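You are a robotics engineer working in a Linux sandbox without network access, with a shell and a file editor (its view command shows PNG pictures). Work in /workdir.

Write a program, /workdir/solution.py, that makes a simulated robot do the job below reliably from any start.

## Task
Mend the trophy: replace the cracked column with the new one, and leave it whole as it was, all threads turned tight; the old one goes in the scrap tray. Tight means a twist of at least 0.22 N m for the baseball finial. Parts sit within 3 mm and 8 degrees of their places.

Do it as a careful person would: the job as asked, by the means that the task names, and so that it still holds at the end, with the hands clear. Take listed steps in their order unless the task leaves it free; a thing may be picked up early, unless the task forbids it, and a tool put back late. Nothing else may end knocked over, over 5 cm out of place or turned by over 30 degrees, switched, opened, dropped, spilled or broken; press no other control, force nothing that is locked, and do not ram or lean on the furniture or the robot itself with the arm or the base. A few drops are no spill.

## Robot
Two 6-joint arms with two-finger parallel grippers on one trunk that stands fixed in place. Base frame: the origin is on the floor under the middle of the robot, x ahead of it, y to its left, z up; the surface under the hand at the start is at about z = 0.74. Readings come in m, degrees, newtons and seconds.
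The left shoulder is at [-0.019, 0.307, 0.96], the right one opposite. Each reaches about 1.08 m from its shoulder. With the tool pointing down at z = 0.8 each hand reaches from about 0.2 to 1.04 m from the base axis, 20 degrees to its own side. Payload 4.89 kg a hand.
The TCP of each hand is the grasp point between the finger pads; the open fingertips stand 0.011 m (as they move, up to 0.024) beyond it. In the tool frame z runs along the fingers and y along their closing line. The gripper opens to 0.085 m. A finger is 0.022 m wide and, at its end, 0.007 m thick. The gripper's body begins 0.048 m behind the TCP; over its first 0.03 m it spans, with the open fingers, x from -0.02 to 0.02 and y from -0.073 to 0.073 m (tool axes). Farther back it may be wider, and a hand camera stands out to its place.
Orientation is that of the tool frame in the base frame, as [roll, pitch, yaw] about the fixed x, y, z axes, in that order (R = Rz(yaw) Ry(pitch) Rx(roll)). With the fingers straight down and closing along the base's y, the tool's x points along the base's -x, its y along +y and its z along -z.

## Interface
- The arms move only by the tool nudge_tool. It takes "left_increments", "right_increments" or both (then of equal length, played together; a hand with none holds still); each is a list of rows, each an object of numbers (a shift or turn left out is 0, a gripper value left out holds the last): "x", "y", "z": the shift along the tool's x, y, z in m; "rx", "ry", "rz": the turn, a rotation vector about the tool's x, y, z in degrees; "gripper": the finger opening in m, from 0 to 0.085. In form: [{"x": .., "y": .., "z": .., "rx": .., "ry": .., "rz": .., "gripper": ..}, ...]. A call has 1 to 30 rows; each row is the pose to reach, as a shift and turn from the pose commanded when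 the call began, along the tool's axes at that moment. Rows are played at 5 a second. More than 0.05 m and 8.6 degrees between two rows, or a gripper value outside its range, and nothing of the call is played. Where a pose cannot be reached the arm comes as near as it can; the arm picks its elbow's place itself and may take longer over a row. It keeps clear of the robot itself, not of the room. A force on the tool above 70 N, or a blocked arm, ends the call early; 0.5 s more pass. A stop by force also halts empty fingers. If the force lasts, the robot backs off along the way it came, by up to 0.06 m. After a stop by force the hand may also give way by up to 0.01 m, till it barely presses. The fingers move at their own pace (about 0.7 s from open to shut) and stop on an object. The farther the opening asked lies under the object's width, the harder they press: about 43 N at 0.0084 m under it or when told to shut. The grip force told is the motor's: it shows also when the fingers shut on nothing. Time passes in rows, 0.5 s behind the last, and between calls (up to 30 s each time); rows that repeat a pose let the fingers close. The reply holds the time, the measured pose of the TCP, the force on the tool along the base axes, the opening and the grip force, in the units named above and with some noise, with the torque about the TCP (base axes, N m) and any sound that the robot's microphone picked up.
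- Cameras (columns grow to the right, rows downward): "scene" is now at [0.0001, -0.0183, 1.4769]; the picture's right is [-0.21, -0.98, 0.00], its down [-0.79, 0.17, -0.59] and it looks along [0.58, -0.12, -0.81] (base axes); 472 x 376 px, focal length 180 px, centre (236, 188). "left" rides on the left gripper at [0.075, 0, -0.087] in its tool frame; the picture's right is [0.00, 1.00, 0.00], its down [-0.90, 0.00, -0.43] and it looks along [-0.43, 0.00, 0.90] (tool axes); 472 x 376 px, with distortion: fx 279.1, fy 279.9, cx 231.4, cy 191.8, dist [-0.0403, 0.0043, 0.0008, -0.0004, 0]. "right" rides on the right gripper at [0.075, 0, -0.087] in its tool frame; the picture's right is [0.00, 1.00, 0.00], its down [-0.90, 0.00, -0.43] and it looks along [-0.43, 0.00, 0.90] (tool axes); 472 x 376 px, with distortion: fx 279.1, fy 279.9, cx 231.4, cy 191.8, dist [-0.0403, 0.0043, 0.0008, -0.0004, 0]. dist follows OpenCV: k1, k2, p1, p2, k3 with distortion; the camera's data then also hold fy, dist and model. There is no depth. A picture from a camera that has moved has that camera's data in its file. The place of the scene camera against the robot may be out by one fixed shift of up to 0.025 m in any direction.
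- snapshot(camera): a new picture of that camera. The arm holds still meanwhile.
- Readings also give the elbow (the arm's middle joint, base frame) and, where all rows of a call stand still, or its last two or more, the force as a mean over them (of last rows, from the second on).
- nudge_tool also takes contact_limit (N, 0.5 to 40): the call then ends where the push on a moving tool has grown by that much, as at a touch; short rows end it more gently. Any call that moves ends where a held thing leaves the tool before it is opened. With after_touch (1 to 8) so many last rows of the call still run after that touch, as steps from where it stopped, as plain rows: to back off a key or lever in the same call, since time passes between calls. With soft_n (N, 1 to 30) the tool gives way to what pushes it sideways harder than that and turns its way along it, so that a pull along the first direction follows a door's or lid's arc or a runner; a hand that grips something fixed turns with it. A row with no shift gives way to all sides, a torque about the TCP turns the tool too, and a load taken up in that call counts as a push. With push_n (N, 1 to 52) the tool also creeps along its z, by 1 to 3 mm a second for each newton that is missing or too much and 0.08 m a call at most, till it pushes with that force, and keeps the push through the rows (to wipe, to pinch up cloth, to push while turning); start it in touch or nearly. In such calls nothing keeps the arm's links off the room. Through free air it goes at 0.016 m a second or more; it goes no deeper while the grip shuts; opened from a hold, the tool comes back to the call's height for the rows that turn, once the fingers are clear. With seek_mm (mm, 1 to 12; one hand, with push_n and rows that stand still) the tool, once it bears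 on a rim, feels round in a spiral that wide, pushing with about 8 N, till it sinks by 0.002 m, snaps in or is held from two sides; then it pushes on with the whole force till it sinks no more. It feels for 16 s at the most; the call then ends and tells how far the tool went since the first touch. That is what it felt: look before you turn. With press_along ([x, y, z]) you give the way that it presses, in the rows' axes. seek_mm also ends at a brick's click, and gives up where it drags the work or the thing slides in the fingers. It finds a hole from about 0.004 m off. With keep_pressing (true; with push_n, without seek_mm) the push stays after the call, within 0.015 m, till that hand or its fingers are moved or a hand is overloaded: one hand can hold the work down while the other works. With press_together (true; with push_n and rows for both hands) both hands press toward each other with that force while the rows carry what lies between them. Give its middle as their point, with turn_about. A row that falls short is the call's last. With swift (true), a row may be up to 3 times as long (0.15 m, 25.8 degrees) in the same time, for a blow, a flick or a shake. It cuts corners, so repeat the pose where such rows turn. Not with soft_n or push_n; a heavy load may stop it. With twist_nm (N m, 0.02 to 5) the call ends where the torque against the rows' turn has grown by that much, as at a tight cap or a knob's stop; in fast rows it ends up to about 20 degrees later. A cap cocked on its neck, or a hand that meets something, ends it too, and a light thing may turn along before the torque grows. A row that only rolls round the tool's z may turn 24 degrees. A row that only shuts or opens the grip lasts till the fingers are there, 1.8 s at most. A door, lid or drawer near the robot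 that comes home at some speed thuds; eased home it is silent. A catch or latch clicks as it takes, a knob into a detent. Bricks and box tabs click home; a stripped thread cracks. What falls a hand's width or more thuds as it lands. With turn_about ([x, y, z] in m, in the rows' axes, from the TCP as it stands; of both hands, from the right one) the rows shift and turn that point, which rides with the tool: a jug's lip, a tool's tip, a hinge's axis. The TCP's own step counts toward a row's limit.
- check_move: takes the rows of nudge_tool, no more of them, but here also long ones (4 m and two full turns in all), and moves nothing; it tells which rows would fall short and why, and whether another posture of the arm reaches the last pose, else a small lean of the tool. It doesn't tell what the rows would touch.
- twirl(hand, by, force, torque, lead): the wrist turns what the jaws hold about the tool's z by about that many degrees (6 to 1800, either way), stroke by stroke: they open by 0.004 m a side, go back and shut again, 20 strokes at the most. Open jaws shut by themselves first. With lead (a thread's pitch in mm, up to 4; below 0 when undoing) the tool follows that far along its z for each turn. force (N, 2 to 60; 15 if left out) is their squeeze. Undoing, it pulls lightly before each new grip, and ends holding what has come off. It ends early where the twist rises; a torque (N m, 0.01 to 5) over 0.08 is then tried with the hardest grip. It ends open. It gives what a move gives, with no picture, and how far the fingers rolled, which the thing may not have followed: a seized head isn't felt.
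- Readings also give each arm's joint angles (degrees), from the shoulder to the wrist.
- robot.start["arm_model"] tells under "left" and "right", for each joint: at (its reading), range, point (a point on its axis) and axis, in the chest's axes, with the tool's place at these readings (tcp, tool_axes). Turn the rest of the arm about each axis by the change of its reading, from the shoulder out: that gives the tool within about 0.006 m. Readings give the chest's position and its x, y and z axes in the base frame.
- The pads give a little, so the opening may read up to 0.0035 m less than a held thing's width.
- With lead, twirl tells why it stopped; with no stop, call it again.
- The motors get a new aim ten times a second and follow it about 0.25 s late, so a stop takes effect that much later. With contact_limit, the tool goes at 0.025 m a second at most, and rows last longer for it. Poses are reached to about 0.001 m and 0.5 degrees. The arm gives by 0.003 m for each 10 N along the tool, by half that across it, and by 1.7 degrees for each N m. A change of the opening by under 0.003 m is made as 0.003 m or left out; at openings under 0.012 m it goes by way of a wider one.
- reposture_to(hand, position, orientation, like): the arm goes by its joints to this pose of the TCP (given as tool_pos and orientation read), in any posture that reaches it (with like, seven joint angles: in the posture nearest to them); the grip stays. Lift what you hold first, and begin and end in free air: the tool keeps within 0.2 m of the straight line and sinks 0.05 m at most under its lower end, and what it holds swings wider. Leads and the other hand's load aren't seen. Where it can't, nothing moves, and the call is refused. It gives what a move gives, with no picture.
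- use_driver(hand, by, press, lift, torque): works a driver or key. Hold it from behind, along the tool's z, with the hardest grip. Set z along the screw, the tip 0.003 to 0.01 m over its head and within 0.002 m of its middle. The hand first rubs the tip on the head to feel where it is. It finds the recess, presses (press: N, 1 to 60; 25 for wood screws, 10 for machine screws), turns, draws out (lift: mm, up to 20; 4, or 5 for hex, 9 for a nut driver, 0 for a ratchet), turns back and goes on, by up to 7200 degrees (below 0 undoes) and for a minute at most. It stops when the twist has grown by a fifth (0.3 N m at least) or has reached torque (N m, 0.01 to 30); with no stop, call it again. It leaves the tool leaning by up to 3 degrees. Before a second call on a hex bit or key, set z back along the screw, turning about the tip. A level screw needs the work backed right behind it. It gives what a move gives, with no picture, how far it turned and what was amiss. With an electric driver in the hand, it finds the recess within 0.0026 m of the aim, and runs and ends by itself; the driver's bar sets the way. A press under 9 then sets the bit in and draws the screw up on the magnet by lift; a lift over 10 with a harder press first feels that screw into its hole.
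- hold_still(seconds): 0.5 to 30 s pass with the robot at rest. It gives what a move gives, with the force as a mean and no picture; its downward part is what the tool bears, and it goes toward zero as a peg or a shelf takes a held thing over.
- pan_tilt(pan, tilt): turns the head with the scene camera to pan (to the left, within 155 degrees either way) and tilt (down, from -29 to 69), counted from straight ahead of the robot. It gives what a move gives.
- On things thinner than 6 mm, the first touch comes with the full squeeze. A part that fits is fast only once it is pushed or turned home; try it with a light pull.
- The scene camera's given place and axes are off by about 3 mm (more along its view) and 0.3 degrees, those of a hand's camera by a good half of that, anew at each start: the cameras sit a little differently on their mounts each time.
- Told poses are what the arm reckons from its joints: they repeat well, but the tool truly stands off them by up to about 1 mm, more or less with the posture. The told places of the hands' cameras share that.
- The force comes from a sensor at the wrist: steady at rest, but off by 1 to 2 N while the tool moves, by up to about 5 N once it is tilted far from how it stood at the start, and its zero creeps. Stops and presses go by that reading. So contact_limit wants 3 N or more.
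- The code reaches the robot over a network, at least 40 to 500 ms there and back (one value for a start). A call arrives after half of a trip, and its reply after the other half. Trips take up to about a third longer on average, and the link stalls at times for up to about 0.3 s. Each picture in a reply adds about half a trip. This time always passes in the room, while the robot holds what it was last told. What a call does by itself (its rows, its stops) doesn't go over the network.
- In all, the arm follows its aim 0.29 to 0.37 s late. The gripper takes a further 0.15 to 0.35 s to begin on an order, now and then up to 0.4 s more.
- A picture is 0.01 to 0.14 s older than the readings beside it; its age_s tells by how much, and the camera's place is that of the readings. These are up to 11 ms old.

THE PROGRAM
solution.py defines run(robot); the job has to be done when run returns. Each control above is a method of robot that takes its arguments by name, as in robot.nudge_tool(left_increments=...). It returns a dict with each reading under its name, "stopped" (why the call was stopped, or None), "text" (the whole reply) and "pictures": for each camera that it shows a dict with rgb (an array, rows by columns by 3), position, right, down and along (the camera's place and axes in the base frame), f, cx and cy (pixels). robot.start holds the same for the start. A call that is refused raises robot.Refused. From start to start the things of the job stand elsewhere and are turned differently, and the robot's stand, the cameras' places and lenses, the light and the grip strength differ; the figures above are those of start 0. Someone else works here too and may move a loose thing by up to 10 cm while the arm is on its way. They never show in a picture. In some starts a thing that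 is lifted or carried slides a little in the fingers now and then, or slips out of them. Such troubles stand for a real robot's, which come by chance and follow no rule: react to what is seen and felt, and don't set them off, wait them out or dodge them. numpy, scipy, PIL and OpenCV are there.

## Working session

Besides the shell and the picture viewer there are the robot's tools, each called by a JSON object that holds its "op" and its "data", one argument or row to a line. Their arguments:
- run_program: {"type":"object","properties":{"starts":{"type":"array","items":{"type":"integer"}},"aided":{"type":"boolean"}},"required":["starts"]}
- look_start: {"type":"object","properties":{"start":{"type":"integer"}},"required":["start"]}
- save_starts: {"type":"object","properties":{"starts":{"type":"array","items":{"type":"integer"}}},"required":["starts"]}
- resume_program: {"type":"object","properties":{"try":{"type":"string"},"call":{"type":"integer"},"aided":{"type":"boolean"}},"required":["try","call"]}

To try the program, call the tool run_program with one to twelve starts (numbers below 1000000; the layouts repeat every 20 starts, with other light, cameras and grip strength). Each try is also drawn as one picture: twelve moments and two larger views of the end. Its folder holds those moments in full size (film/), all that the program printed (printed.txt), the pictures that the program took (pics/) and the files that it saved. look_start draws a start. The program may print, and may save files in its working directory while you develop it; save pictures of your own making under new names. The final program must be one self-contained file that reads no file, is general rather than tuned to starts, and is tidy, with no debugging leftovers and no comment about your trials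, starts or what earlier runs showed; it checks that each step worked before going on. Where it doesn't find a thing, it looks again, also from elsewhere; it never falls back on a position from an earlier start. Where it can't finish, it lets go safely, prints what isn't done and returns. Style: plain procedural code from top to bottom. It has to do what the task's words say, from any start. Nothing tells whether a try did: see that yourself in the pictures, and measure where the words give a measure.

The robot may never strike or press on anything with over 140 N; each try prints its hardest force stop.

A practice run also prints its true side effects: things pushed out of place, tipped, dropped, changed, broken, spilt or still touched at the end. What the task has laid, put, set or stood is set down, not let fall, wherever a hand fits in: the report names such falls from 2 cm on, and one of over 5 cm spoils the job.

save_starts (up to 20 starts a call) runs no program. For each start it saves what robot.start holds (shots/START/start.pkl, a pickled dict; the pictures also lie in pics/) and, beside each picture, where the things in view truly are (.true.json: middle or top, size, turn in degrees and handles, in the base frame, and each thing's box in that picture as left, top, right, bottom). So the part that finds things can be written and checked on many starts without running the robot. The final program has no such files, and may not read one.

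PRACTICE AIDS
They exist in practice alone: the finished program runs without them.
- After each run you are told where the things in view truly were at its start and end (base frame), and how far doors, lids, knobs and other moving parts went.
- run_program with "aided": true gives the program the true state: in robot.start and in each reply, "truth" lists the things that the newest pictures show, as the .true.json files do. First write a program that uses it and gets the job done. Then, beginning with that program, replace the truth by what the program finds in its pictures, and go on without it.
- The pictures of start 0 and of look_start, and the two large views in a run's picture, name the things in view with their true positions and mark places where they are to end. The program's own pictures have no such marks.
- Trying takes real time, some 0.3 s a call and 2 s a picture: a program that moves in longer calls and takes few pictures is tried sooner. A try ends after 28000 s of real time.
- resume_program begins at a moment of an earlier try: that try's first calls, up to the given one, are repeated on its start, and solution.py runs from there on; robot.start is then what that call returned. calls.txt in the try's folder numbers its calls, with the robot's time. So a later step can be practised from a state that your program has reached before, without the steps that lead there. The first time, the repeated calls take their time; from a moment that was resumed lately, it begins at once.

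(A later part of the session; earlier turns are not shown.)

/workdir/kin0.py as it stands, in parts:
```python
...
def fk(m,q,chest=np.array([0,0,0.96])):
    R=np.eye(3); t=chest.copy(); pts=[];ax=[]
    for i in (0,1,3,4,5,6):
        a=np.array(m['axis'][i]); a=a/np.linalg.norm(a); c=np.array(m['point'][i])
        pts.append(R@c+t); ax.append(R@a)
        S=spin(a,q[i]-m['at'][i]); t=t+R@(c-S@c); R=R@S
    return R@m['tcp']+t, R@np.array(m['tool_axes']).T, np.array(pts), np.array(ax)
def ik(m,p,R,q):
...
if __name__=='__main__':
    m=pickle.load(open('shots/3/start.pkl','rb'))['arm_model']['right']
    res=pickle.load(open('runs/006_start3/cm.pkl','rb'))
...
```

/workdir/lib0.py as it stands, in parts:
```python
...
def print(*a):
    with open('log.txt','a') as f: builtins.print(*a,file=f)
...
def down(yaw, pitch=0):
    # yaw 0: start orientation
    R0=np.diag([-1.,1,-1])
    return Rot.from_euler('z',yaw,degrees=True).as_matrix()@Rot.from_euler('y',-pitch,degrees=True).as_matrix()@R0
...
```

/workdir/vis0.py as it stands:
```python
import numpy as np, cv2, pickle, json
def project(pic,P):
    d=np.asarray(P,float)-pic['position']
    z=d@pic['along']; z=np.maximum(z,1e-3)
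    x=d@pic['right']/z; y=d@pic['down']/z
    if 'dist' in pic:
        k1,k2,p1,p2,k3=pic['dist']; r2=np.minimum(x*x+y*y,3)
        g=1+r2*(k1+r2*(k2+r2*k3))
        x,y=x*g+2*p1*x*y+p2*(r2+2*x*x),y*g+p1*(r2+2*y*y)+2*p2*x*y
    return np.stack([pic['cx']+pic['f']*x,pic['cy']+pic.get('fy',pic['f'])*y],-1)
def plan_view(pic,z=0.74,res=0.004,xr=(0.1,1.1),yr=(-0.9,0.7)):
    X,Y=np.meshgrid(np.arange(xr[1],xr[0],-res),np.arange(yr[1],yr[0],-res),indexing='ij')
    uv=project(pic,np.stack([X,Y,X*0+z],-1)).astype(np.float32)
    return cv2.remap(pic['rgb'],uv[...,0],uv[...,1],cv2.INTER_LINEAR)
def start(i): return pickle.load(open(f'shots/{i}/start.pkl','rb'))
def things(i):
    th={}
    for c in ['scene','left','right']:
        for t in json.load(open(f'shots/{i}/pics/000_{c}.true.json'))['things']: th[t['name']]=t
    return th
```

```bash
cd /workdir; df -h . | tail -1; mkdir -p src; cat > src/10_head.py <<'EOF'
import numpy as np
import cv2
from types import SimpleNamespace
from scipy.spatial.transform import Rotation

TABLE = 0.74
UP = np.array([0.0, 0.0, 1.0])
ROD_TOP = 0.219
BASE = np.array([0.13, 0.09, 0.032])
TRAY = np.array([0.14, 0.17, 0.03])
LEAFLET = np.array([0.42, 0.193, 0.265])
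PITCH = 0.00125
LEAN = 35.0

def part(height, width, seat, hold, lean):
    return SimpleNamespace(height=height, width=width, seat=seat, hold=hold, lean=lean)

PARTS = {
    "cracked column": part(0.070, 0.042, 0.037, 0.035, LEAN),
    "new column": part(0.070, 0.042, 0.037, 0.035, LEAN),
    "column ring": part(0.012, 0.050, 0.107, 0.002, LEAN),
    "marble disc": part(0.014, 0.058, 0.119, 0.002, LEAN),
    "cup riser": part(0.026, 0.040, 0.133, 0.002, LEAN),
    "trophy urn": part(0.048, 0.057, 0.159, 0.021, 0.0),
    "baseball finial": part(0.048, 0.035, 0.207, 0.011, 0.0),
}
S = SimpleNamespace()

class Trouble(Exception):
    pass
EOF
cat > src/20_kin.py <<'EOF'


# ---------------------------------------------------------------- geometry of the arm

def wrap(angle, period=360.0):
    return (angle + period / 2) % period - period / 2


def flat(heading):
    a = np.radians(heading)
    return np.stack([np.cos(a), np.sin(a), 0 * a], -1)


def unit(v):
    return v / np.maximum(np.linalg.norm(v, axis=-1, keepdims=True), 1e-9)


def tool_axes(heading, lean):
    """Tool frame whose fingers point down, leaning toward the heading; the camera is behind."""
    ahead, a = flat(heading), np.radians(lean)[..., None]
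    z = ahead * np.sin(a) - UP * np.cos(a)
    x = -ahead * np.cos(a) - UP * np.sin(a)
    return np.stack([x, np.cross(z, x), z], -1)


def frame(pose):
    """A pose is (x, y, z, heading, lean). Gives its position and axes."""
    pose = np.asarray(pose, float)
    return pose[..., :3], tool_axes(pose[..., 3], pose[..., 4])


def finger_reach(width):
    """How far the fingertips stand beyond the TCP at an opening."""
    return np.sqrt(0.0571 ** 2 - (width / 2 - 0.0049) ** 2) - 0.032


def measure_arm(start):
    model = start["arm_model"]["right"]
    p = np.array(model["point"]) + start["chest position"]
    n = np.array(model["axis"][1])
    def span(i, j):
        return np.linalg.norm(np.cross(p[i] - p[j], n))
    return SimpleNamespace(base=p[0], upper=span(3, 1), fore=span(4, 3), side=(p[5] - p[0]) @ n, wrist=span(6, 5) ** 2 / max(span(6, 5), 1e-9) * 0 + abs((p[6] - p[5]) @ model["axis"][5]),
                           tool=abs((np.array(model["tcp"]) + start["chest position"] - p[5]) @ model["axis"][6]))


def arm_at(poses):
    """For each pose: room left to the arm's own limits (m), the wrist's roll, and points of the arm."""
    arm = S.arm
    p, axes = frame(poses)
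    hand = p - arm.tool * axes[..., 2]
    out = hand - arm.base
    radius = np.maximum(np.hypot(out[..., 0], out[..., 1]), arm.side + 1e-6)
    swing = np.degrees(np.arctan2(out[..., 1], out[..., 0]) - np.arcsin(arm.side / radius))
    ahead, side = flat(swing), flat(swing + 90)
    link = unit(np.cross(axes[..., 2], side))
    roll = np.degrees(np.arctan2(-(link * axes[..., 1]).sum(-1), -(link * axes[..., 0]).sum(-1)))
    wrist = hand - arm.wrist * link - arm.side * side
    reach = np.linalg.norm(wrist - arm.base, axis=-1)
    forward = ((wrist - arm.base) * ahead).sum(-1)
    rise = np.arctan2(wrist[..., 2] - arm.base[2], forward)
    rise = rise + np.arccos(np.clip((arm.upper ** 2 + reach ** 2 - arm.fore ** 2) / (2 * arm.upper * reach), -1, 1))
    elbow = arm.base + arm.upper * (ahead * np.cos(rise)[..., None] + UP * np.sin(rise)[..., None])
    shoulder = arm.base + arm.side * side
    camera = p + axes @ np.array([0.08, 0.0, -0.1])
    room = np.min([reach - 0.195, arm.upper + arm.fore - 0.04 - reach, forward - 0.14,
                   np.linalg.norm(hand - shoulder, axis=-1) - 0.24,
                   np.linalg.norm(camera - shoulder, axis=-1) - 0.25], axis=0)
    points = np.stack([hand, hand - arm.wrist * link, wrist, wrist + 0.25 * (elbow - wrist)], -2)
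    return room, -roll, points


def hand_spheres(opening):
    """Spheres (x, y, z, radius) in the tool frame that cover the gripper and its camera."""
    tip, half = finger_reach(opening), opening / 2
    side = [(0, half + 0.004, tip - 0.008, 0.012), (0, half + 0.006, tip - 0.026, 0.014),
            (0, half + 0.010, tip - 0.050, 0.020), (0, half / 2 + 0.032, -0.070, 0.022)]
    middle = [(0, 0, -0.07, 0.028), (0, 0, -0.11, 0.04), (0, 0, -0.15, 0.045), (0, 0, -0.195, 0.05),
              (0.08, 0, -0.098, 0.028), (0.045, 0, -0.12, 0.025)]
    return np.array(side + [(x, -y, z, r) for x, y, z, r in side] + middle)


def box_distance(points, place, size):
    """Distance to a box that stands on the table at (x, y, yaw)."""
    d = points - [place[0], place[1], TABLE]
    local = np.stack([d @ flat(place[2]), d @ flat(place[2] + 90), d[..., 2] - size[2] / 2], -1)
    gap = np.abs(local) - np.asarray(size) / 2
    return np.linalg.norm(np.maximum(gap, 0), axis=-1) + np.minimum(gap.max(-1), 0)


def post_distance(points, xy, radius, height):
    across = np.hypot(points[..., 0] - xy[0], points[..., 1] - xy[1]) - radius
    above = points[..., 2] - TABLE - height
    return np.hypot(np.maximum(across, 0), np.maximum(above, 0)) + np.minimum(np.maximum(across, above), 0)


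def thing_distance(points, ignore=()):
    """Distance from points to the nearest known thing on the table."""
    gaps = [np.full(points.shape[:-1], 1.0)]
    if S.leaflet is not None:
        slope = unit(UP - 1.9 * flat(S.leaflet[2] + 90))
        foot = np.append(S.leaflet[:2], TABLE) - LEAFLET[1] / 2 * flat(S.leaflet[2] + 90)
        gaps.append(np.maximum(box_distance(points, S.leaflet, LEAFLET), (points - foot) @ slope))
    if S.tray is not None and "tray" not in ignore:
        gaps.append(box_distance(points, S.tray, TRAY))
    if S.trophy is not None and "trophy" not in ignore:
        gaps += [box_distance(points, S.trophy, BASE), post_distance(points, S.trophy, 0.004, ROD_TOP)]
        for name in S.stack:
            radius = 0.046 if name == "trophy urn" else PARTS[name].width / 2
            gaps.append(post_distance(points, S.trophy, radius, PARTS[name].seat + PARTS[name].height))
    for name, place in S.loose.items():
        if name not in ignore:
            radius = 0.046 if name == "trophy urn" else PARTS[name].width / 2
            gaps.append(post_distance(points, place, radius, PARTS[name].height))
    return np.min(gaps, axis=0)


def clearance(poses, opening, ignore=(), load=None):
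    """For each pose: the least gap between the arm (with its load) and the things on the table."""
    p, axes = frame(poses)
    spheres = hand_spheres(opening)
    if load is not None:
        spheres = np.vstack([spheres, load])
    points = p[..., None, :] + np.einsum("...ij,kj->...ki", axes, spheres[:, :3])
    gap = (thing_distance(points, ignore) - spheres[:, 3]).min(-1)
    return np.minimum(gap, (thing_distance(arm_at(poses)[2]) - 0.068).min(-1))
EOF
cat > src/30_move.py <<'EOF'


# ---------------------------------------------------------------- moving

def told_pose(hand="right"):
    reply = S.reply
    turn = Rotation.from_euler("xyz", reply[hand + "_orientation"], degrees=True)
    return np.array(reply[hand + "_tool_pos"], float), turn.as_matrix()


def pose_of(position, axes):
    heading = np.degrees(np.arctan2(-axes[0, 1], axes[1, 1]))
    lean = np.degrees(np.arctan2(axes[:, 2] @ flat(heading), -axes[2, 2]))
    return np.array([*position, heading, lean])


def row(shift=(0, 0, 0), turn=(0, 0, 0), opening=None):
    values = dict(zip(("x", "y", "z", "rx", "ry", "rz"), map(float, [*shift, *turn])))
    if opening is not None:
        values["gripper"] = float(opening)
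    return values


def play(rows, **options):
    """Plays rows with the right hand and keeps track of its commanded pose. Gives the stop, if any."""
    position, axes = S.aim
    S.reply = S.robot.nudge_tool(right_increments=rows, **options)
    shift = axes @ [rows[-1][k] for k in ("x", "y", "z")]
    turn = Rotation.from_rotvec([rows[-1][k] for k in ("rx", "ry", "rz")], degrees=True)
    told, told_axes = told_pose()
    if S.reply["stopped"] and turn.magnitude() < 1e-3 and np.linalg.norm(shift) > 1e-3:
        S.aim = position + unit(shift) * ((told - position) @ unit(shift)), axes
    elif S.reply["stopped"]:
        S.aim = told, told_axes
    else:
        S.aim = position + shift, axes @ turn.as_matrix()
    LOG_PLAY(rows, options)
    return S.reply["stopped"]


def follow(poses, opening=None, **options):
    """Goes through poses, one a row."""
    for first in range(0, len(poses), 30):
        position, axes = S.aim
        rows = [row(axes.T @ (p - position), Rotation.from_matrix(axes.T @ a).as_rotvec(degrees=True), opening)
                for p, a in zip(*frame(poses[first:first + 30]))]
        if play(rows, **options):
            return S.reply["stopped"]
    return None


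def shift_by(shift, step=0.04, opening=None, **options):
    """A straight move along the base's axes."""
    local = S.aim[1].T @ shift
    count = int(np.clip(np.ceil(np.linalg.norm(local) / step), 1, 30))
    return play([row(local * (i + 1) / count, opening=opening) for i in range(count)], **options)


def set_opening(opening):
    play([row(opening=opening)])


def trim(position):
    """Takes out what the arm missed of a position."""
    miss = position - told_pose()[0]
    if np.linalg.norm(miss) > 0.0005:
        shift_by(miss)


def leg(a, b):
    """Poses from a to b, in steps that fit a row; the heading turns the way that the wrist allows."""
    a, b = np.array(a, float), np.array(b, float)
    roll = arm_at(np.array([a, b]))[1]
    swing = [np.degrees(np.arctan2(*(p[1::-1] - S.arm.base[1::-1]))) for p in (a, b)]
    turn = swing[1] - swing[0] - (roll[1] - roll[0])
    b[3] = a[3] + turn + wrap(b[3] - a[3] - turn)
    count = int(np.ceil(max(np.linalg.norm(b[:3] - a[:3]) / 0.045, np.hypot(*(b[3:] - a[3:])) / 8.0, 1e-6)))
    return a + np.outer(np.arange(1, count + 1) / count, b - a)


def route(goal, opening, load=None):
    """The quickest clear way to a pose: straight, or up, across and down."""
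    here, goal = pose_of(*S.aim), np.array(goal, float)
    ends = clearance(np.array([here, goal]), opening, load=load)
    best, best_score = None, -np.inf
    top = max(here[2], goal[2])
    outward = unit((here[:3] + goal[:3]) / 2 * [1, 1, 0] - S.arm.base * [1, 1, 0])
    for height in (None, top, top + 0.05, top + 0.1, top + 0.18, top + 0.26):
        for bulge in (0.0, 0.08, 0.16):
            corners = [here, goal]
            if height is not None:
                corners[1:1] = [np.r_[p[:2], height, p[3:]] for p in corners if height > p[2] + 0.005]
            if bulge:
                k = int(height is not None and height > here[2] + 0.005)
                across = leg(corners[k], corners[k + 1])
                corners.insert(k + 1, across[(len(across) - 1) // 2] + np.r_[bulge * outward, 0, 0])
            legs = [leg(a, b) for a, b in zip(corners, corners[1:])]
            path = np.vstack([np.vstack([part, part[-1:]]) for part in legs])[:-1]
            room, roll, _ = arm_at(path)
            gone = np.linalg.norm(path[:, :3] - here[:3], axis=1)
            left = np.linalg.norm(path[:, :3] - goal[:3], axis=1)
            wanted = np.minimum(0.035, np.minimum(ends[0] - 0.002 + 0.3 * gone, ends[1] - 0.002 + 0.3 * left))
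            lack = min((clearance(path, opening, load=load) - wanted).min(), room.min() + 0.012, 0)
            score = 5000 * lack - len(path) - 1000 * (np.abs(np.diff(roll)) > 90).any()
            if score > best_score:
                best, best_score = path, score
        if best_score > -len(best) - 1e-6:
            break
    LOG("route", len(best), round(best_score, 1))
    return best


def travel(goal, opening=None):
    """Goes to a pose through free air."""
    width = S.reply["right_gripper_width"] if opening is None else max(opening, S.reply["right_gripper_width"])
    load = None if S.held is None else load_spheres(S.held)
    stop = follow(route(goal, width, load), opening)
    if not stop:
        told, told_axes = told_pose()
        drift = Rotation.from_matrix(S.aim[1].T @ told_axes).as_rotvec()
        S.aim = S.aim[0] + 0.4 * (told - S.aim[0]), S.aim[1] @ Rotation.from_rotvec(0.4 * drift).as_matrix()
    return stop


def grip_pose(name, foot, heading):
    """The pose in which the hand holds a part that stands with its foot at a point."""
    part = PARTS[name]
    a, tip = np.radians(part.lean), finger_reach(part.width - 0.003)
    below = tip * np.cos(a) + 0.011 * np.sin(a)
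    ahead = tip * np.sin(a) - 0.011 * np.cos(a) + 0.003 if part.lean else 0.0
    heading = np.asarray(heading, float)
    position = foot - ahead * flat(heading) + (part.hold + below) * UP
    return np.concatenate([position, heading[..., None], np.full(heading.shape + (1,), part.lean)], -1)


def load_spheres(name):
    part = PARTS[name]
    position, axes = frame(grip_pose(name, np.zeros(3), 0.0))
    radius = 0.046 if name == "trophy urn" else part.width / 2
    heights = np.linspace(min(radius, part.height / 2), part.height / 2, 2)
    return np.array([[*(axes.T @ (h * UP - position)), radius] for h in heights])


def wide(name):
    return min(PARTS[name].width + 0.026, 0.085)


def best_heading(name, foot, rise, ignore, headings=None):
    """The heading from which the hand best gets at a part's place, with its clearance."""
    headings = np.arange(0.0, 360.0, 10.0) if headings is None else np.asarray(headings, float)
    poses = grip_pose(name, foot, headings) + np.linspace(0, rise, 4)[:, None, None] * [0, 0, 1, 0, 0]
    room, roll, _ = arm_at(poses)
    room, roll = room.min(0), roll[0]
    gap = clearance(poses, wide(name), ignore).min(0)
    cost = (3000 * np.maximum(0.04 - gap, 0) + 30000 * np.maximum(0.01 - gap, 0) + 1000 * np.maximum(0.03 - room, 0)
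            + 1e5 * np.maximum(-room, 0) + 1e4 * (np.abs(roll) > 165) + 0.1 * np.abs(roll)
            + 0.1 * np.abs(roll - S.reply["right_joint angles"][6]))
    best = cost.argmin()
    return headings[best], min(gap[best], room[best] + 0.03)


def parking_place(name):
    """A free place on the table for a part, near the trophy and easy to reach."""
    spots = S.free
    gap = thing_distance(spots + 0.01 * UP)
    distance = np.linalg.norm(spots[:, :2] - S.trophy[:2], axis=1)
    reach = np.linalg.norm(spots[:, :2] - S.arm.base[:2], axis=1)
    cost = distance + 6 * np.maximum(0.12 - gap, 0) + 2 * np.maximum(np.abs(reach - 0.56) - 0.1, 0)
    best, best_gap = None, 0.005
    for spot in spots[np.argsort(np.where(gap > 0.06, cost, np.inf))[:min(60, (gap > 0.06).sum())]]:
        heading, gap = best_heading(name, spot, 0.08, (name,))
        if gap > best_gap:
            best, best_gap = (spot, heading), gap
        if gap > 0.035:
            break
    if best is None:
        raise Trouble("there is no free place on the table for the " + name)
    return best
EOF
python3 - <<'EOF'
s=open('src/20_kin.py').read()
s=s.replace('''wrist=span(6, 5) ** 2 / max(span(6, 5), 1e-9) * 0 + abs((p[6] - p[5]) @ model["axis"][5]),''','''
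                           wrist=abs((p[6] - p[5]) @ model["axis"][5]),''').replace("@ n, \n","@ n,\n")
open('src/20_kin.py','w').write(s)
EOF
cat > t_kin.py <<'EOF'
import pickle,time
exec(''.join(open(f'src/{n}.py').read() for n in ('10_head','20_kin','30_move')))
import kin0,vis0
st=vis0.start(3); S.arm=measure_arm(st); print(S.arm)
m=st['arm_model']['right']
for pose in [(0.4462,-0.1615,0.9,20,35),(0.463,-0.532,0.767,20,35),(0.452,-0.16,0.94,82,0),(0.4047,0.2346,0.804,45,35),(0.5,0,0.9,-70,35),(0.3933,-0.1809,0.9682,20,51)]:
    p,R=frame(pose); q=kin0.ik(m,p,R,m['at'])
    print(q.round(1),[np.round(v,3) for v in arm_at(np.array(pose))[:2]],(arm_at(np.array(pose))[2][2]-kin0.fk(m,q)[2][3]).round(3),pose_of(p,R))
EOF
python3 t_kin.py
```

```text
/dev/vda        252G  1.5G   80G   2% /
namespace(base=array([ 0.06  , -0.4199,  0.9598]), upper=np.float64(0.42496736378999217), fore=np.float64(0.39192314488102586), side=np.float64(0.13400537999999998), wrist=np.float64(0.10004990000000005), tool=np.float64(0.24203748))
[ 15.7   4.2   0.  146.8 185.9  87.5  -3.5] [np.float64(0.041), np.float64(-3.549)] [ 0.002 -0.007  0.   ] [ 0.4462 -0.1615  0.9    20.     35.    ]
[-55.4  26.6   0.  153.8 190.4  56.3 -72.4] [np.float64(-0.007), np.float64(-72.427)] [-0.006 -0.004  0.   ] [ 0.463 -0.532  0.767 20.    35.   ]
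[ 17.    2.1   0.  119.1 121.1  90.  -65. ] [np.float64(0.181), np.float64(-65.009)] [ 0.002 -0.007 -0.   ] [ 0.452 -0.16   0.94  82.     0.   ]
[ 53.4  43.2   0.  102.6 180.5  94.8   6.9] [np.float64(0.265), np.float64(6.879)] [ 0.006 -0.004 -0.   ] [ 0.4047  0.2346  0.804  45.     35.    ]
[ 43.1  32.1   0.   87.7 104.5 121.9 117.5] [np.float64(0.187), np.float64(117.471)] [ 0.005 -0.005 -0.   ] [  0.5   0.    0.9 -70.   35. ]
[ 13.3  -9.9   0.  158.8 199.8  84.8  -4.2] [np.float64(-0.041), np.float64(-4.235)] [ 0.002 -0.007  0.   ] [ 0.3933 -0.1809  0.9682 20.     51.    ]
```

```bash
cd /workdir; python3 - <<'EOF'
from vis0 import *
ims=[]
for i in (0,2,6,11,12,19):
    pic=start(i)['pictures']['scene']
    L=np.log(cv2.GaussianBlur(pic['rgb'].astype(np.float32),(0,0),0.7)+8)
    F=np.stack([L[...,0]-L[...,2],L[...,0]-L[...,1],L.mean(-1)],-1)
    X,Y=np.meshgrid(np.arange(0.35,0.65,0.01),np.arange(-0.5,0.3,0.01))
    uv=project(pic,np.stack([X,Y,X*0+0.74],-1)).round().astype(int).reshape(-1,2)
    t=np.median(F[uv[:,1],uv[:,0]],0); print(i,t,np.percentile(F[uv[:,1],uv[:,0]]-t,[15,85],axis=0).round(2).tolist())
    F=F-t
    c=lambda a:a[60:280,80:400]
    g=lambda a,s:np.repeat(np.clip(128+a*s,0,255).astype(np.uint8)[...,None],3,-1)
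    ims.append(np.hstack([c(pic['rgb'][...,::-1]),c(g(F[...,0],400)),c(g(F[...,1],400)),c(g(F[...,2],200))]))
cv2.imwrite('my/a.png',np.vstack(ims))
EOF
```

```text
0 [0.35126543 0.14952207 4.8109674 ] [[-0.05, -0.02, -0.37], [0.04, 0.04, 0.11]]
2 [0.23818207 0.12071013 4.8052397 ] [[-0.05, -0.02, -0.21], [0.04, 0.02, 0.12]]
6 [0.41447902 0.16663384 4.741107  ] [[-0.06, -0.02, -0.16], [0.02, 0.01, 0.08]]
11 [0.3757925  0.18084598 4.849391  ] [[-0.18, -0.07, -0.32], [0.08, 0.04, 0.24]]
12 [0.36280274 0.14094639 4.897888  ] [[-0.07, -0.03, -0.36], [0.14, 0.08, 0.13]]
19 [0.19763637 0.07045293 5.0136504 ] [[-0.05, -0.02, -0.35], [0.1, 0.06, 0.09]]
```

View /workdir/my/a.png

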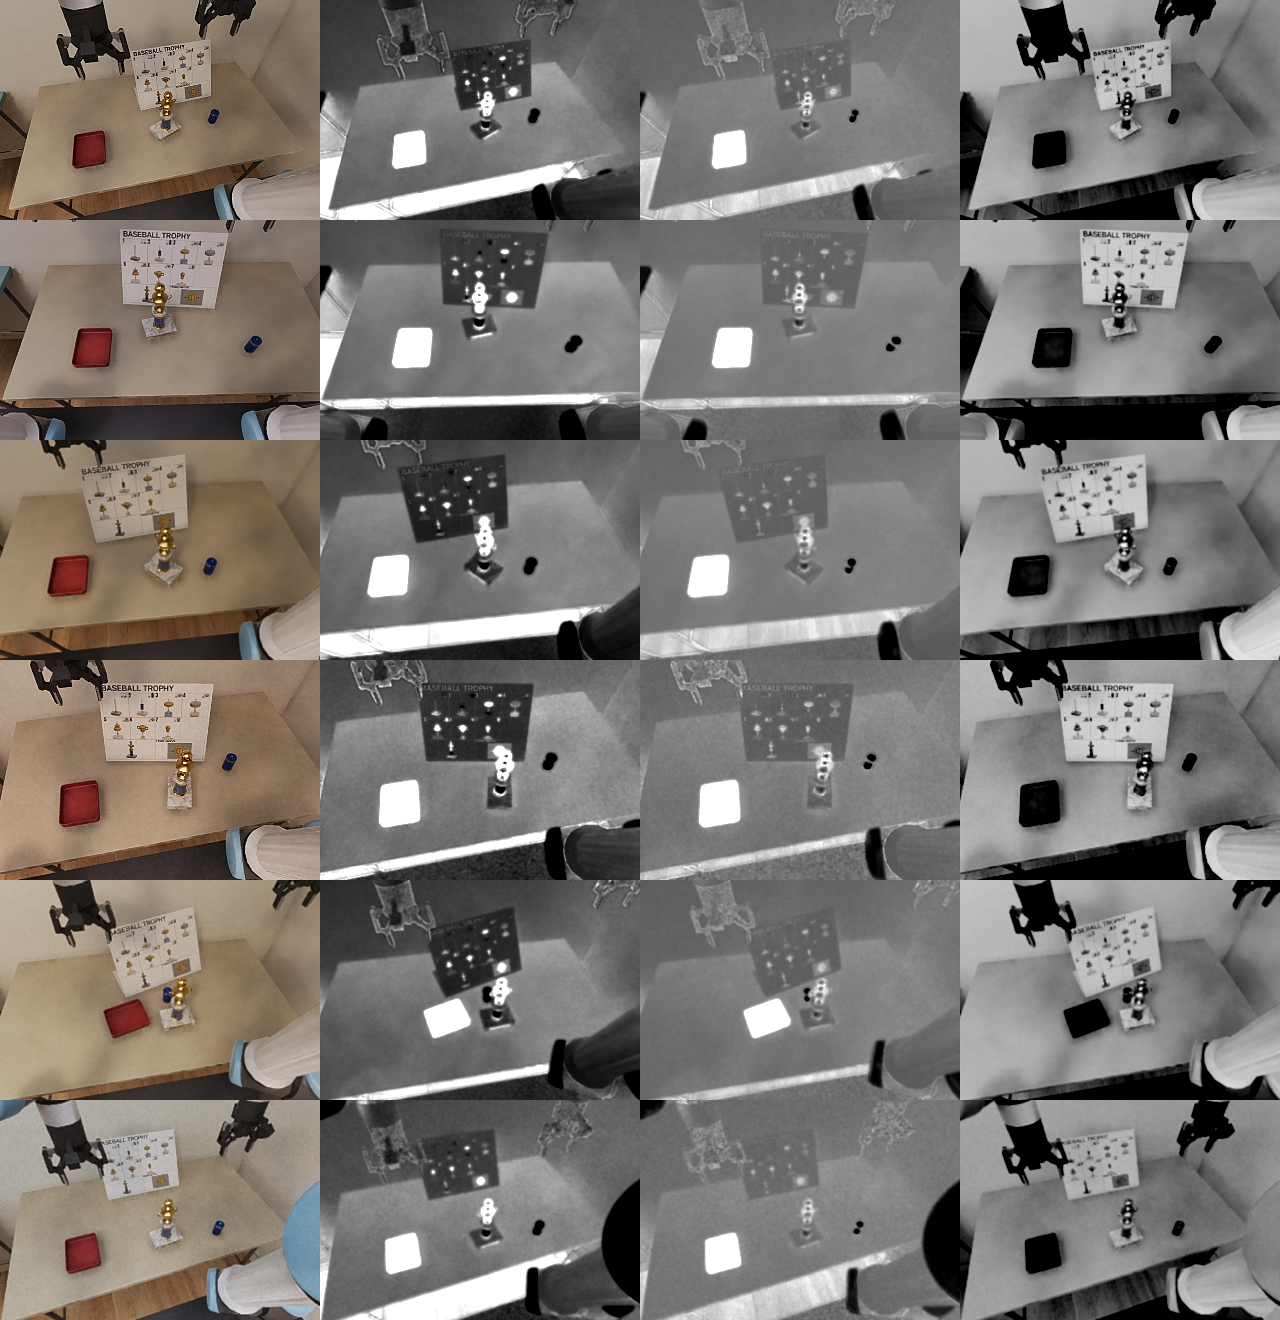

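```bash
cd /workdir; cat > src/40_see.py <<'EOF'


# ---------------------------------------------------------------- pictures

def project(view, points):
    """Pixels at which points of the base frame show."""
    local = (points - view.position) @ view.axes
    xy = local[..., :2] / np.maximum(local[..., 2:], 1e-3)
    x, y = xy[..., 0], xy[..., 1]
    k1, k2, p1, p2, k3 = view.dist
    r2 = np.minimum(x * x + y * y, 3.0)
    gain = 1 + r2 * (k1 + r2 * (k2 + r2 * k3))
    bent = [x * gain + 2 * p1 * x * y + p2 * (r2 + 2 * x * x), y * gain + p1 * (r2 + 2 * y * y) + 2 * p2 * x * y]
    return np.stack(bent, -1) * view.focal + view.centre


def sample(image, pixels, outside=0.0):
    shape = pixels.shape[:-1]
    count = int(np.prod(shape))
    at = np.zeros((-(-count // 512) * 512, 2), np.float32)
    at[:count] = np.clip(pixels.reshape(-1, 2), -9, 9999)
    values = cv2.remap(image, at.reshape(-1, 512, 2), None, cv2.INTER_LINEAR,
                       borderMode=cv2.BORDER_CONSTANT, borderValue=(outside,) * 4)
    return values.reshape((-1,) + image.shape[2:])[:count].reshape(shape + image.shape[2:])


def ramp(values, low, high):
    return np.clip((values - low) / (high - low), 0, 1).astype(np.float32)


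def table_grid(step, xs=(0.15, 1.05), ys=(-0.95, 0.65)):
    x, y = np.meshgrid(np.arange(*xs, step), np.arange(*ys, step), indexing="ij")
    return np.stack([x, y, np.full_like(x, TABLE)], -1)


def make_view(picture):
    """A picture with its camera and with maps of the colours, judged against the table's colour."""
    view = SimpleNamespace(
        rgb=picture["rgb"].astype(np.float32), position=np.array(picture["position"], float),
        axes=np.array([picture["right"], picture["down"], picture["along"]], float).T,
        focal=np.array([picture["f"], picture.get("fy", picture["f"])]),
        centre=np.array([picture["cx"], picture["cy"]]), dist=np.array(picture.get("dist", np.zeros(5)), float))
    log = np.log(cv2.GaussianBlur(view.rgb, (0, 0), 0.7) + 8)
    tones = np.stack([log[..., 0] - log[..., 2], log[..., 0] - log[..., 1], log.mean(-1)], -1)
    top = table_grid(0.015, (0.3, 0.8), (-0.65, 0.4)) if S.free is None else S.free
    seen = sample(tones, project(view, top), np.nan).reshape(-1, 3)
    seen = seen[seen[:, 2] > 4.2]
    view.table = np.median(seen if len(seen) > 20 else tones[tones[..., 2] > 4.2], axis=0)
    warm, rosy, light = np.moveaxis(tones - view.table, -1, 0)
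    red = ramp(rosy - 0.5 * warm, 0.15, 0.35) * ramp(warm, 0.3, 0.6)
    view.warm = warm
    view.maps = {
        "red": red,
        "gold": ramp(warm, 0.2, 0.5) * (1 - red),
        "blue": ramp(-warm, 0.35, 0.7),
        "white": ramp(-warm, 0.03, 0.15) * ramp(warm, -0.55, -0.35) * ramp(light, -0.8, -0.5),
        "table": ramp(-np.abs(warm), -0.16, -0.10) * ramp(-np.abs(rosy), -0.10, -0.06) * ramp(light, -0.7, -0.5)}
    return view


def match(view, template, xs, ys, yaws):
    """The place (x, y, yaw) where a template of coloured points fits best, and how well."""
    x, y = np.meshgrid(xs, ys, indexing="ij")
    origins = np.stack([x, y, np.full_like(x, TABLE)], -1).reshape(-1, 1, 3)
    best = None, -np.inf
    for yaw in yaws:
        turn = np.array([flat(yaw), flat(yaw + 90), UP])
        score = sum(weight * sample(view.maps[colour], project(view, origins + points @ turn)).mean(-1)
                    for colour, weight, points in template)
        if score.max() > best[1]:
            best = np.append(origins[score.argmax(), 0, :2], yaw), score.max()
    return best


def match_near(view, template, place, radius, turn):
    steps = np.linspace(-1, 1, 9)
    return match(view, template, place[0] + radius * steps, place[1] + radius * steps,
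                 place[2] + turn * steps if turn else place[2:])


def circle(radius, height, count=10):
    return radius * flat(np.arange(count) * 360.0 / count) + height * UP


def rectangle(length, width, height, count=5):
    t = np.linspace(-1, 1, count)
    sides = [(t, 0 * t + s) for s in (-1, 1)] + [(0 * t + s, t) for s in (-1, 1)]
    return np.vstack([np.stack([u * length / 2, v * width / 2, 0 * t + height], -1) for u, v in sides])


def find_leaflet(view):
    def rim(margin):
        low = [(u, margin) for u in np.linspace(-0.19, 0.19, 11)]
        sides = [(s * (LEAFLET[0] / 2 - margin), v) for s in (-1, 1) for v in np.linspace(0.02, 0.12, 4)]
        u, v = np.array(low + sides).T
        return np.stack([u, -LEAFLET[1] / 2 + 0.59 * v, 0.81 * v], -1)
    def template(margin):
        return [("white", 1, rim(margin)), ("table", 0.5, rim(-margin)), ("white", -0.5, rim(-margin))]
    place, _ = match(view, template(0.025), np.arange(0.45, 1.05, 0.02), np.arange(-0.7, 0.5, 0.025),
                     np.arange(-135, -44, 9))
    place, _ = match_near(view, template(0.012), place, 0.03, 9)
    place, score = match_near(view, template(0.006), place, 0.012, 4)
    return place if score > 0.6 else None


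def find_tray(view):
    def template(margin):
        inner, outer = [rectangle(*(TRAY[:2] + 2 * m), 0.02) for m in (-margin, margin)]
        return [("red", 1, inner), ("red", -1, outer)]
    grid = table_grid(0.02)
    redness = cv2.blur(sample(view.maps["red"], project(view, grid + 0.02 * UP)), (6, 6))
    middle = grid.reshape(-1, 3)[redness.argmax()]
    place, _ = match_near(view, template(0.02), [middle[0], middle[1], 0.0], 0.04, 80)
    place, _ = match_near(view, template(0.01), place, 0.016, 16)
    place, score = match_near(view, template(0.006), place, 0.006, 6)
    return place if score > 0.5 else None


def find_trophy(view):
    upper = np.vstack([circle(0.012, h, 4) for h in (0.18, 0.195, 0.215, 0.238)])
    slab = np.vstack([circle(0.035, BASE[2], 6), circle(0.045, BASE[2], 6)])
    template = [("gold", 1, upper), ("white", 0.7, slab), ("blue", 0.3, circle(0.01, 0.07, 4)),
                ("gold", -0.5, circle(0.06, 0.235, 8))]
    place, _ = match(view, template, np.arange(0.25, 0.9, 0.012), np.arange(-0.7, 0.5, 0.012), [0.0])
    def outline(margin):
        inner, outer = [rectangle(*(BASE[:2] + 2 * m), 0.025, 7) for m in (-margin, margin)]
        return template + [("white", 1.5, inner), ("white", -1.5, outer)]
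    place, _ = match_near(view, outline(0.012), place, 0.016, 80)
    place, _ = match_near(view, outline(0.008), place, 0.008, 16)
    return place if match_near(view, template, place, 0.0, 0)[1] > 0.9 else None


def find_free_table(view):
    """Points of the table's top that are seen bare and lie well inside its edges."""
    grid = table_grid(0.01)
    bare = (sample(view.maps["table"], project(view, grid)) > 0.5).astype(np.uint8)
    bare = cv2.morphologyEx(bare, cv2.MORPH_OPEN, np.ones((5, 5), np.uint8))
    count, labels, stats, _ = cv2.connectedComponentsWithStats(bare, connectivity=4)
    if count < 2:
        return None
    top = (labels == 1 + stats[1:, cv2.CC_STAT_AREA].argmax()).astype(np.uint8)
    inside = cv2.distanceTransform(top, cv2.DIST_L2, 3) > 6
    return grid[::2, ::2][inside[::2, ::2]]
EOF
cat > t_scene.py <<'EOF'
import pickle,time
exec(''.join(open(f'src/{n}.py').read() for n in ('10_head','20_kin','30_move','40_see')))
import vis0
ims=[]
for i in range(20):
    st=vis0.start(i); th=vis0.things(i); S.free=None
    t0=time.time()
    v=make_view(st['pictures']['scene'])
    L=find_leaflet(v); Y=find_tray(v); T=find_trophy(v); F=find_free_table(v)
    def err(p,t,per):
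        if p is None: return None
        if t is None: return '?'
        c=t.get('centre',t.get('top'))
        return [round((p[0]-c[0])*1000),round((p[1]-c[1])*1000),round(wrap(p[2]-t['yaw'],per))]
    print(i,'leaf',err(L,th.get('trophy leaflet'),360),'tray',err(Y,th['scrap'],180),'trophy',err(T,th['trophy base'],180),len(F),round(time.time()-t0,2))
    im=st['pictures']['scene']['rgb'][...,::-1].copy()
    for p in project(v,F): cv2.circle(im,tuple(p.round().astype(int)),0,(0,255,0),-1)
    if L is not None:
        P=np.array([[-.21,-.0965,0],[.21,-.0965,0],[.21,.0965,.265],[-.21,.0965,.265]])@np.array([flat(L[2]),flat(L[2]+90),UP])+[L[0],L[1],TABLE]
        cv2.polylines(im,[project(v,P).round().astype(np.int32)],True,(255,0,0),1)
    ims.append(im[30:290,40:440])
cv2.imwrite('my/a.png',np.vstack([np.hstack(ims[r*4:r*4+4]) for r in range(5)]))
EOF
python3 t_scene.py
```

```text
0 leaf ? tray [7, 6, 0] trophy [3, 8, 3] 1563 0.15
1 leaf [-1, 9, 1] tray [-2, 4, -1] trophy [-3, 11, 1] 1250 0.12
2 leaf [-15, 7, 0] tray [-15, 4, -1] trophy [-14, 6, 1] 1867 0.11
3 leaf [-4, -12, -1] tray [-11, -11, 0] trophy [-5, -9, 2] 1527 0.11
4 leaf ? tray [1, -10, 0] trophy [-3, 1, 7] 1402 0.11
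5 leaf ? tray [-5, 12, 0] trophy [-2, 18, -2] 1593 0.11
6 leaf [-12, -4, 0] tray [-11, -4, 0] trophy [-9, -1, 3] 1584 0.11
7 leaf ? tray [4, 3, 0] trophy [0, 12, 4] 1444 0.11
8 leaf ? tray [-10, 13, -1] trophy [-12, 13, 2] 1500 0.11
9 leaf [2, -3, 0] tray [-2, -8, -1] trophy [0, -3, 5] 1704 0.11
10 leaf ? tray [-8, -7, 0] trophy [-12, -2, 1] 1316 0.11
11 leaf [-13, 8, 0] tray [-13, 9, -1] trophy [-17, 12, 3] 1553 0.1
12 leaf ? tray [7, -13, 1] trophy [11, -4, 2] 1571 0.1
13 leaf [-2, -3, 0] tray [-9, 0, 2] trophy [-7, 0, 0] 1358 0.1
14 leaf ? tray [-10, -11, 0] trophy [-10, -7, 2] 1282 0.11
15 leaf ? tray [0, 6, 2] trophy [3, 13, -2] 1507 0.12
16 leaf ? tray [-18, -5, 2] trophy [-18, -3, -1] 1605 0.11
17 leaf ? tray [4, -3, 1] trophy [0, -1, -1] 1475 0.12
18 leaf ? tray [11, 3, -1] trophy [12, 6, 0] 1655 0.12
19 leaf ? tray [-16, 12, 0] trophy [-10, 17, 2] 1416 0.11
```

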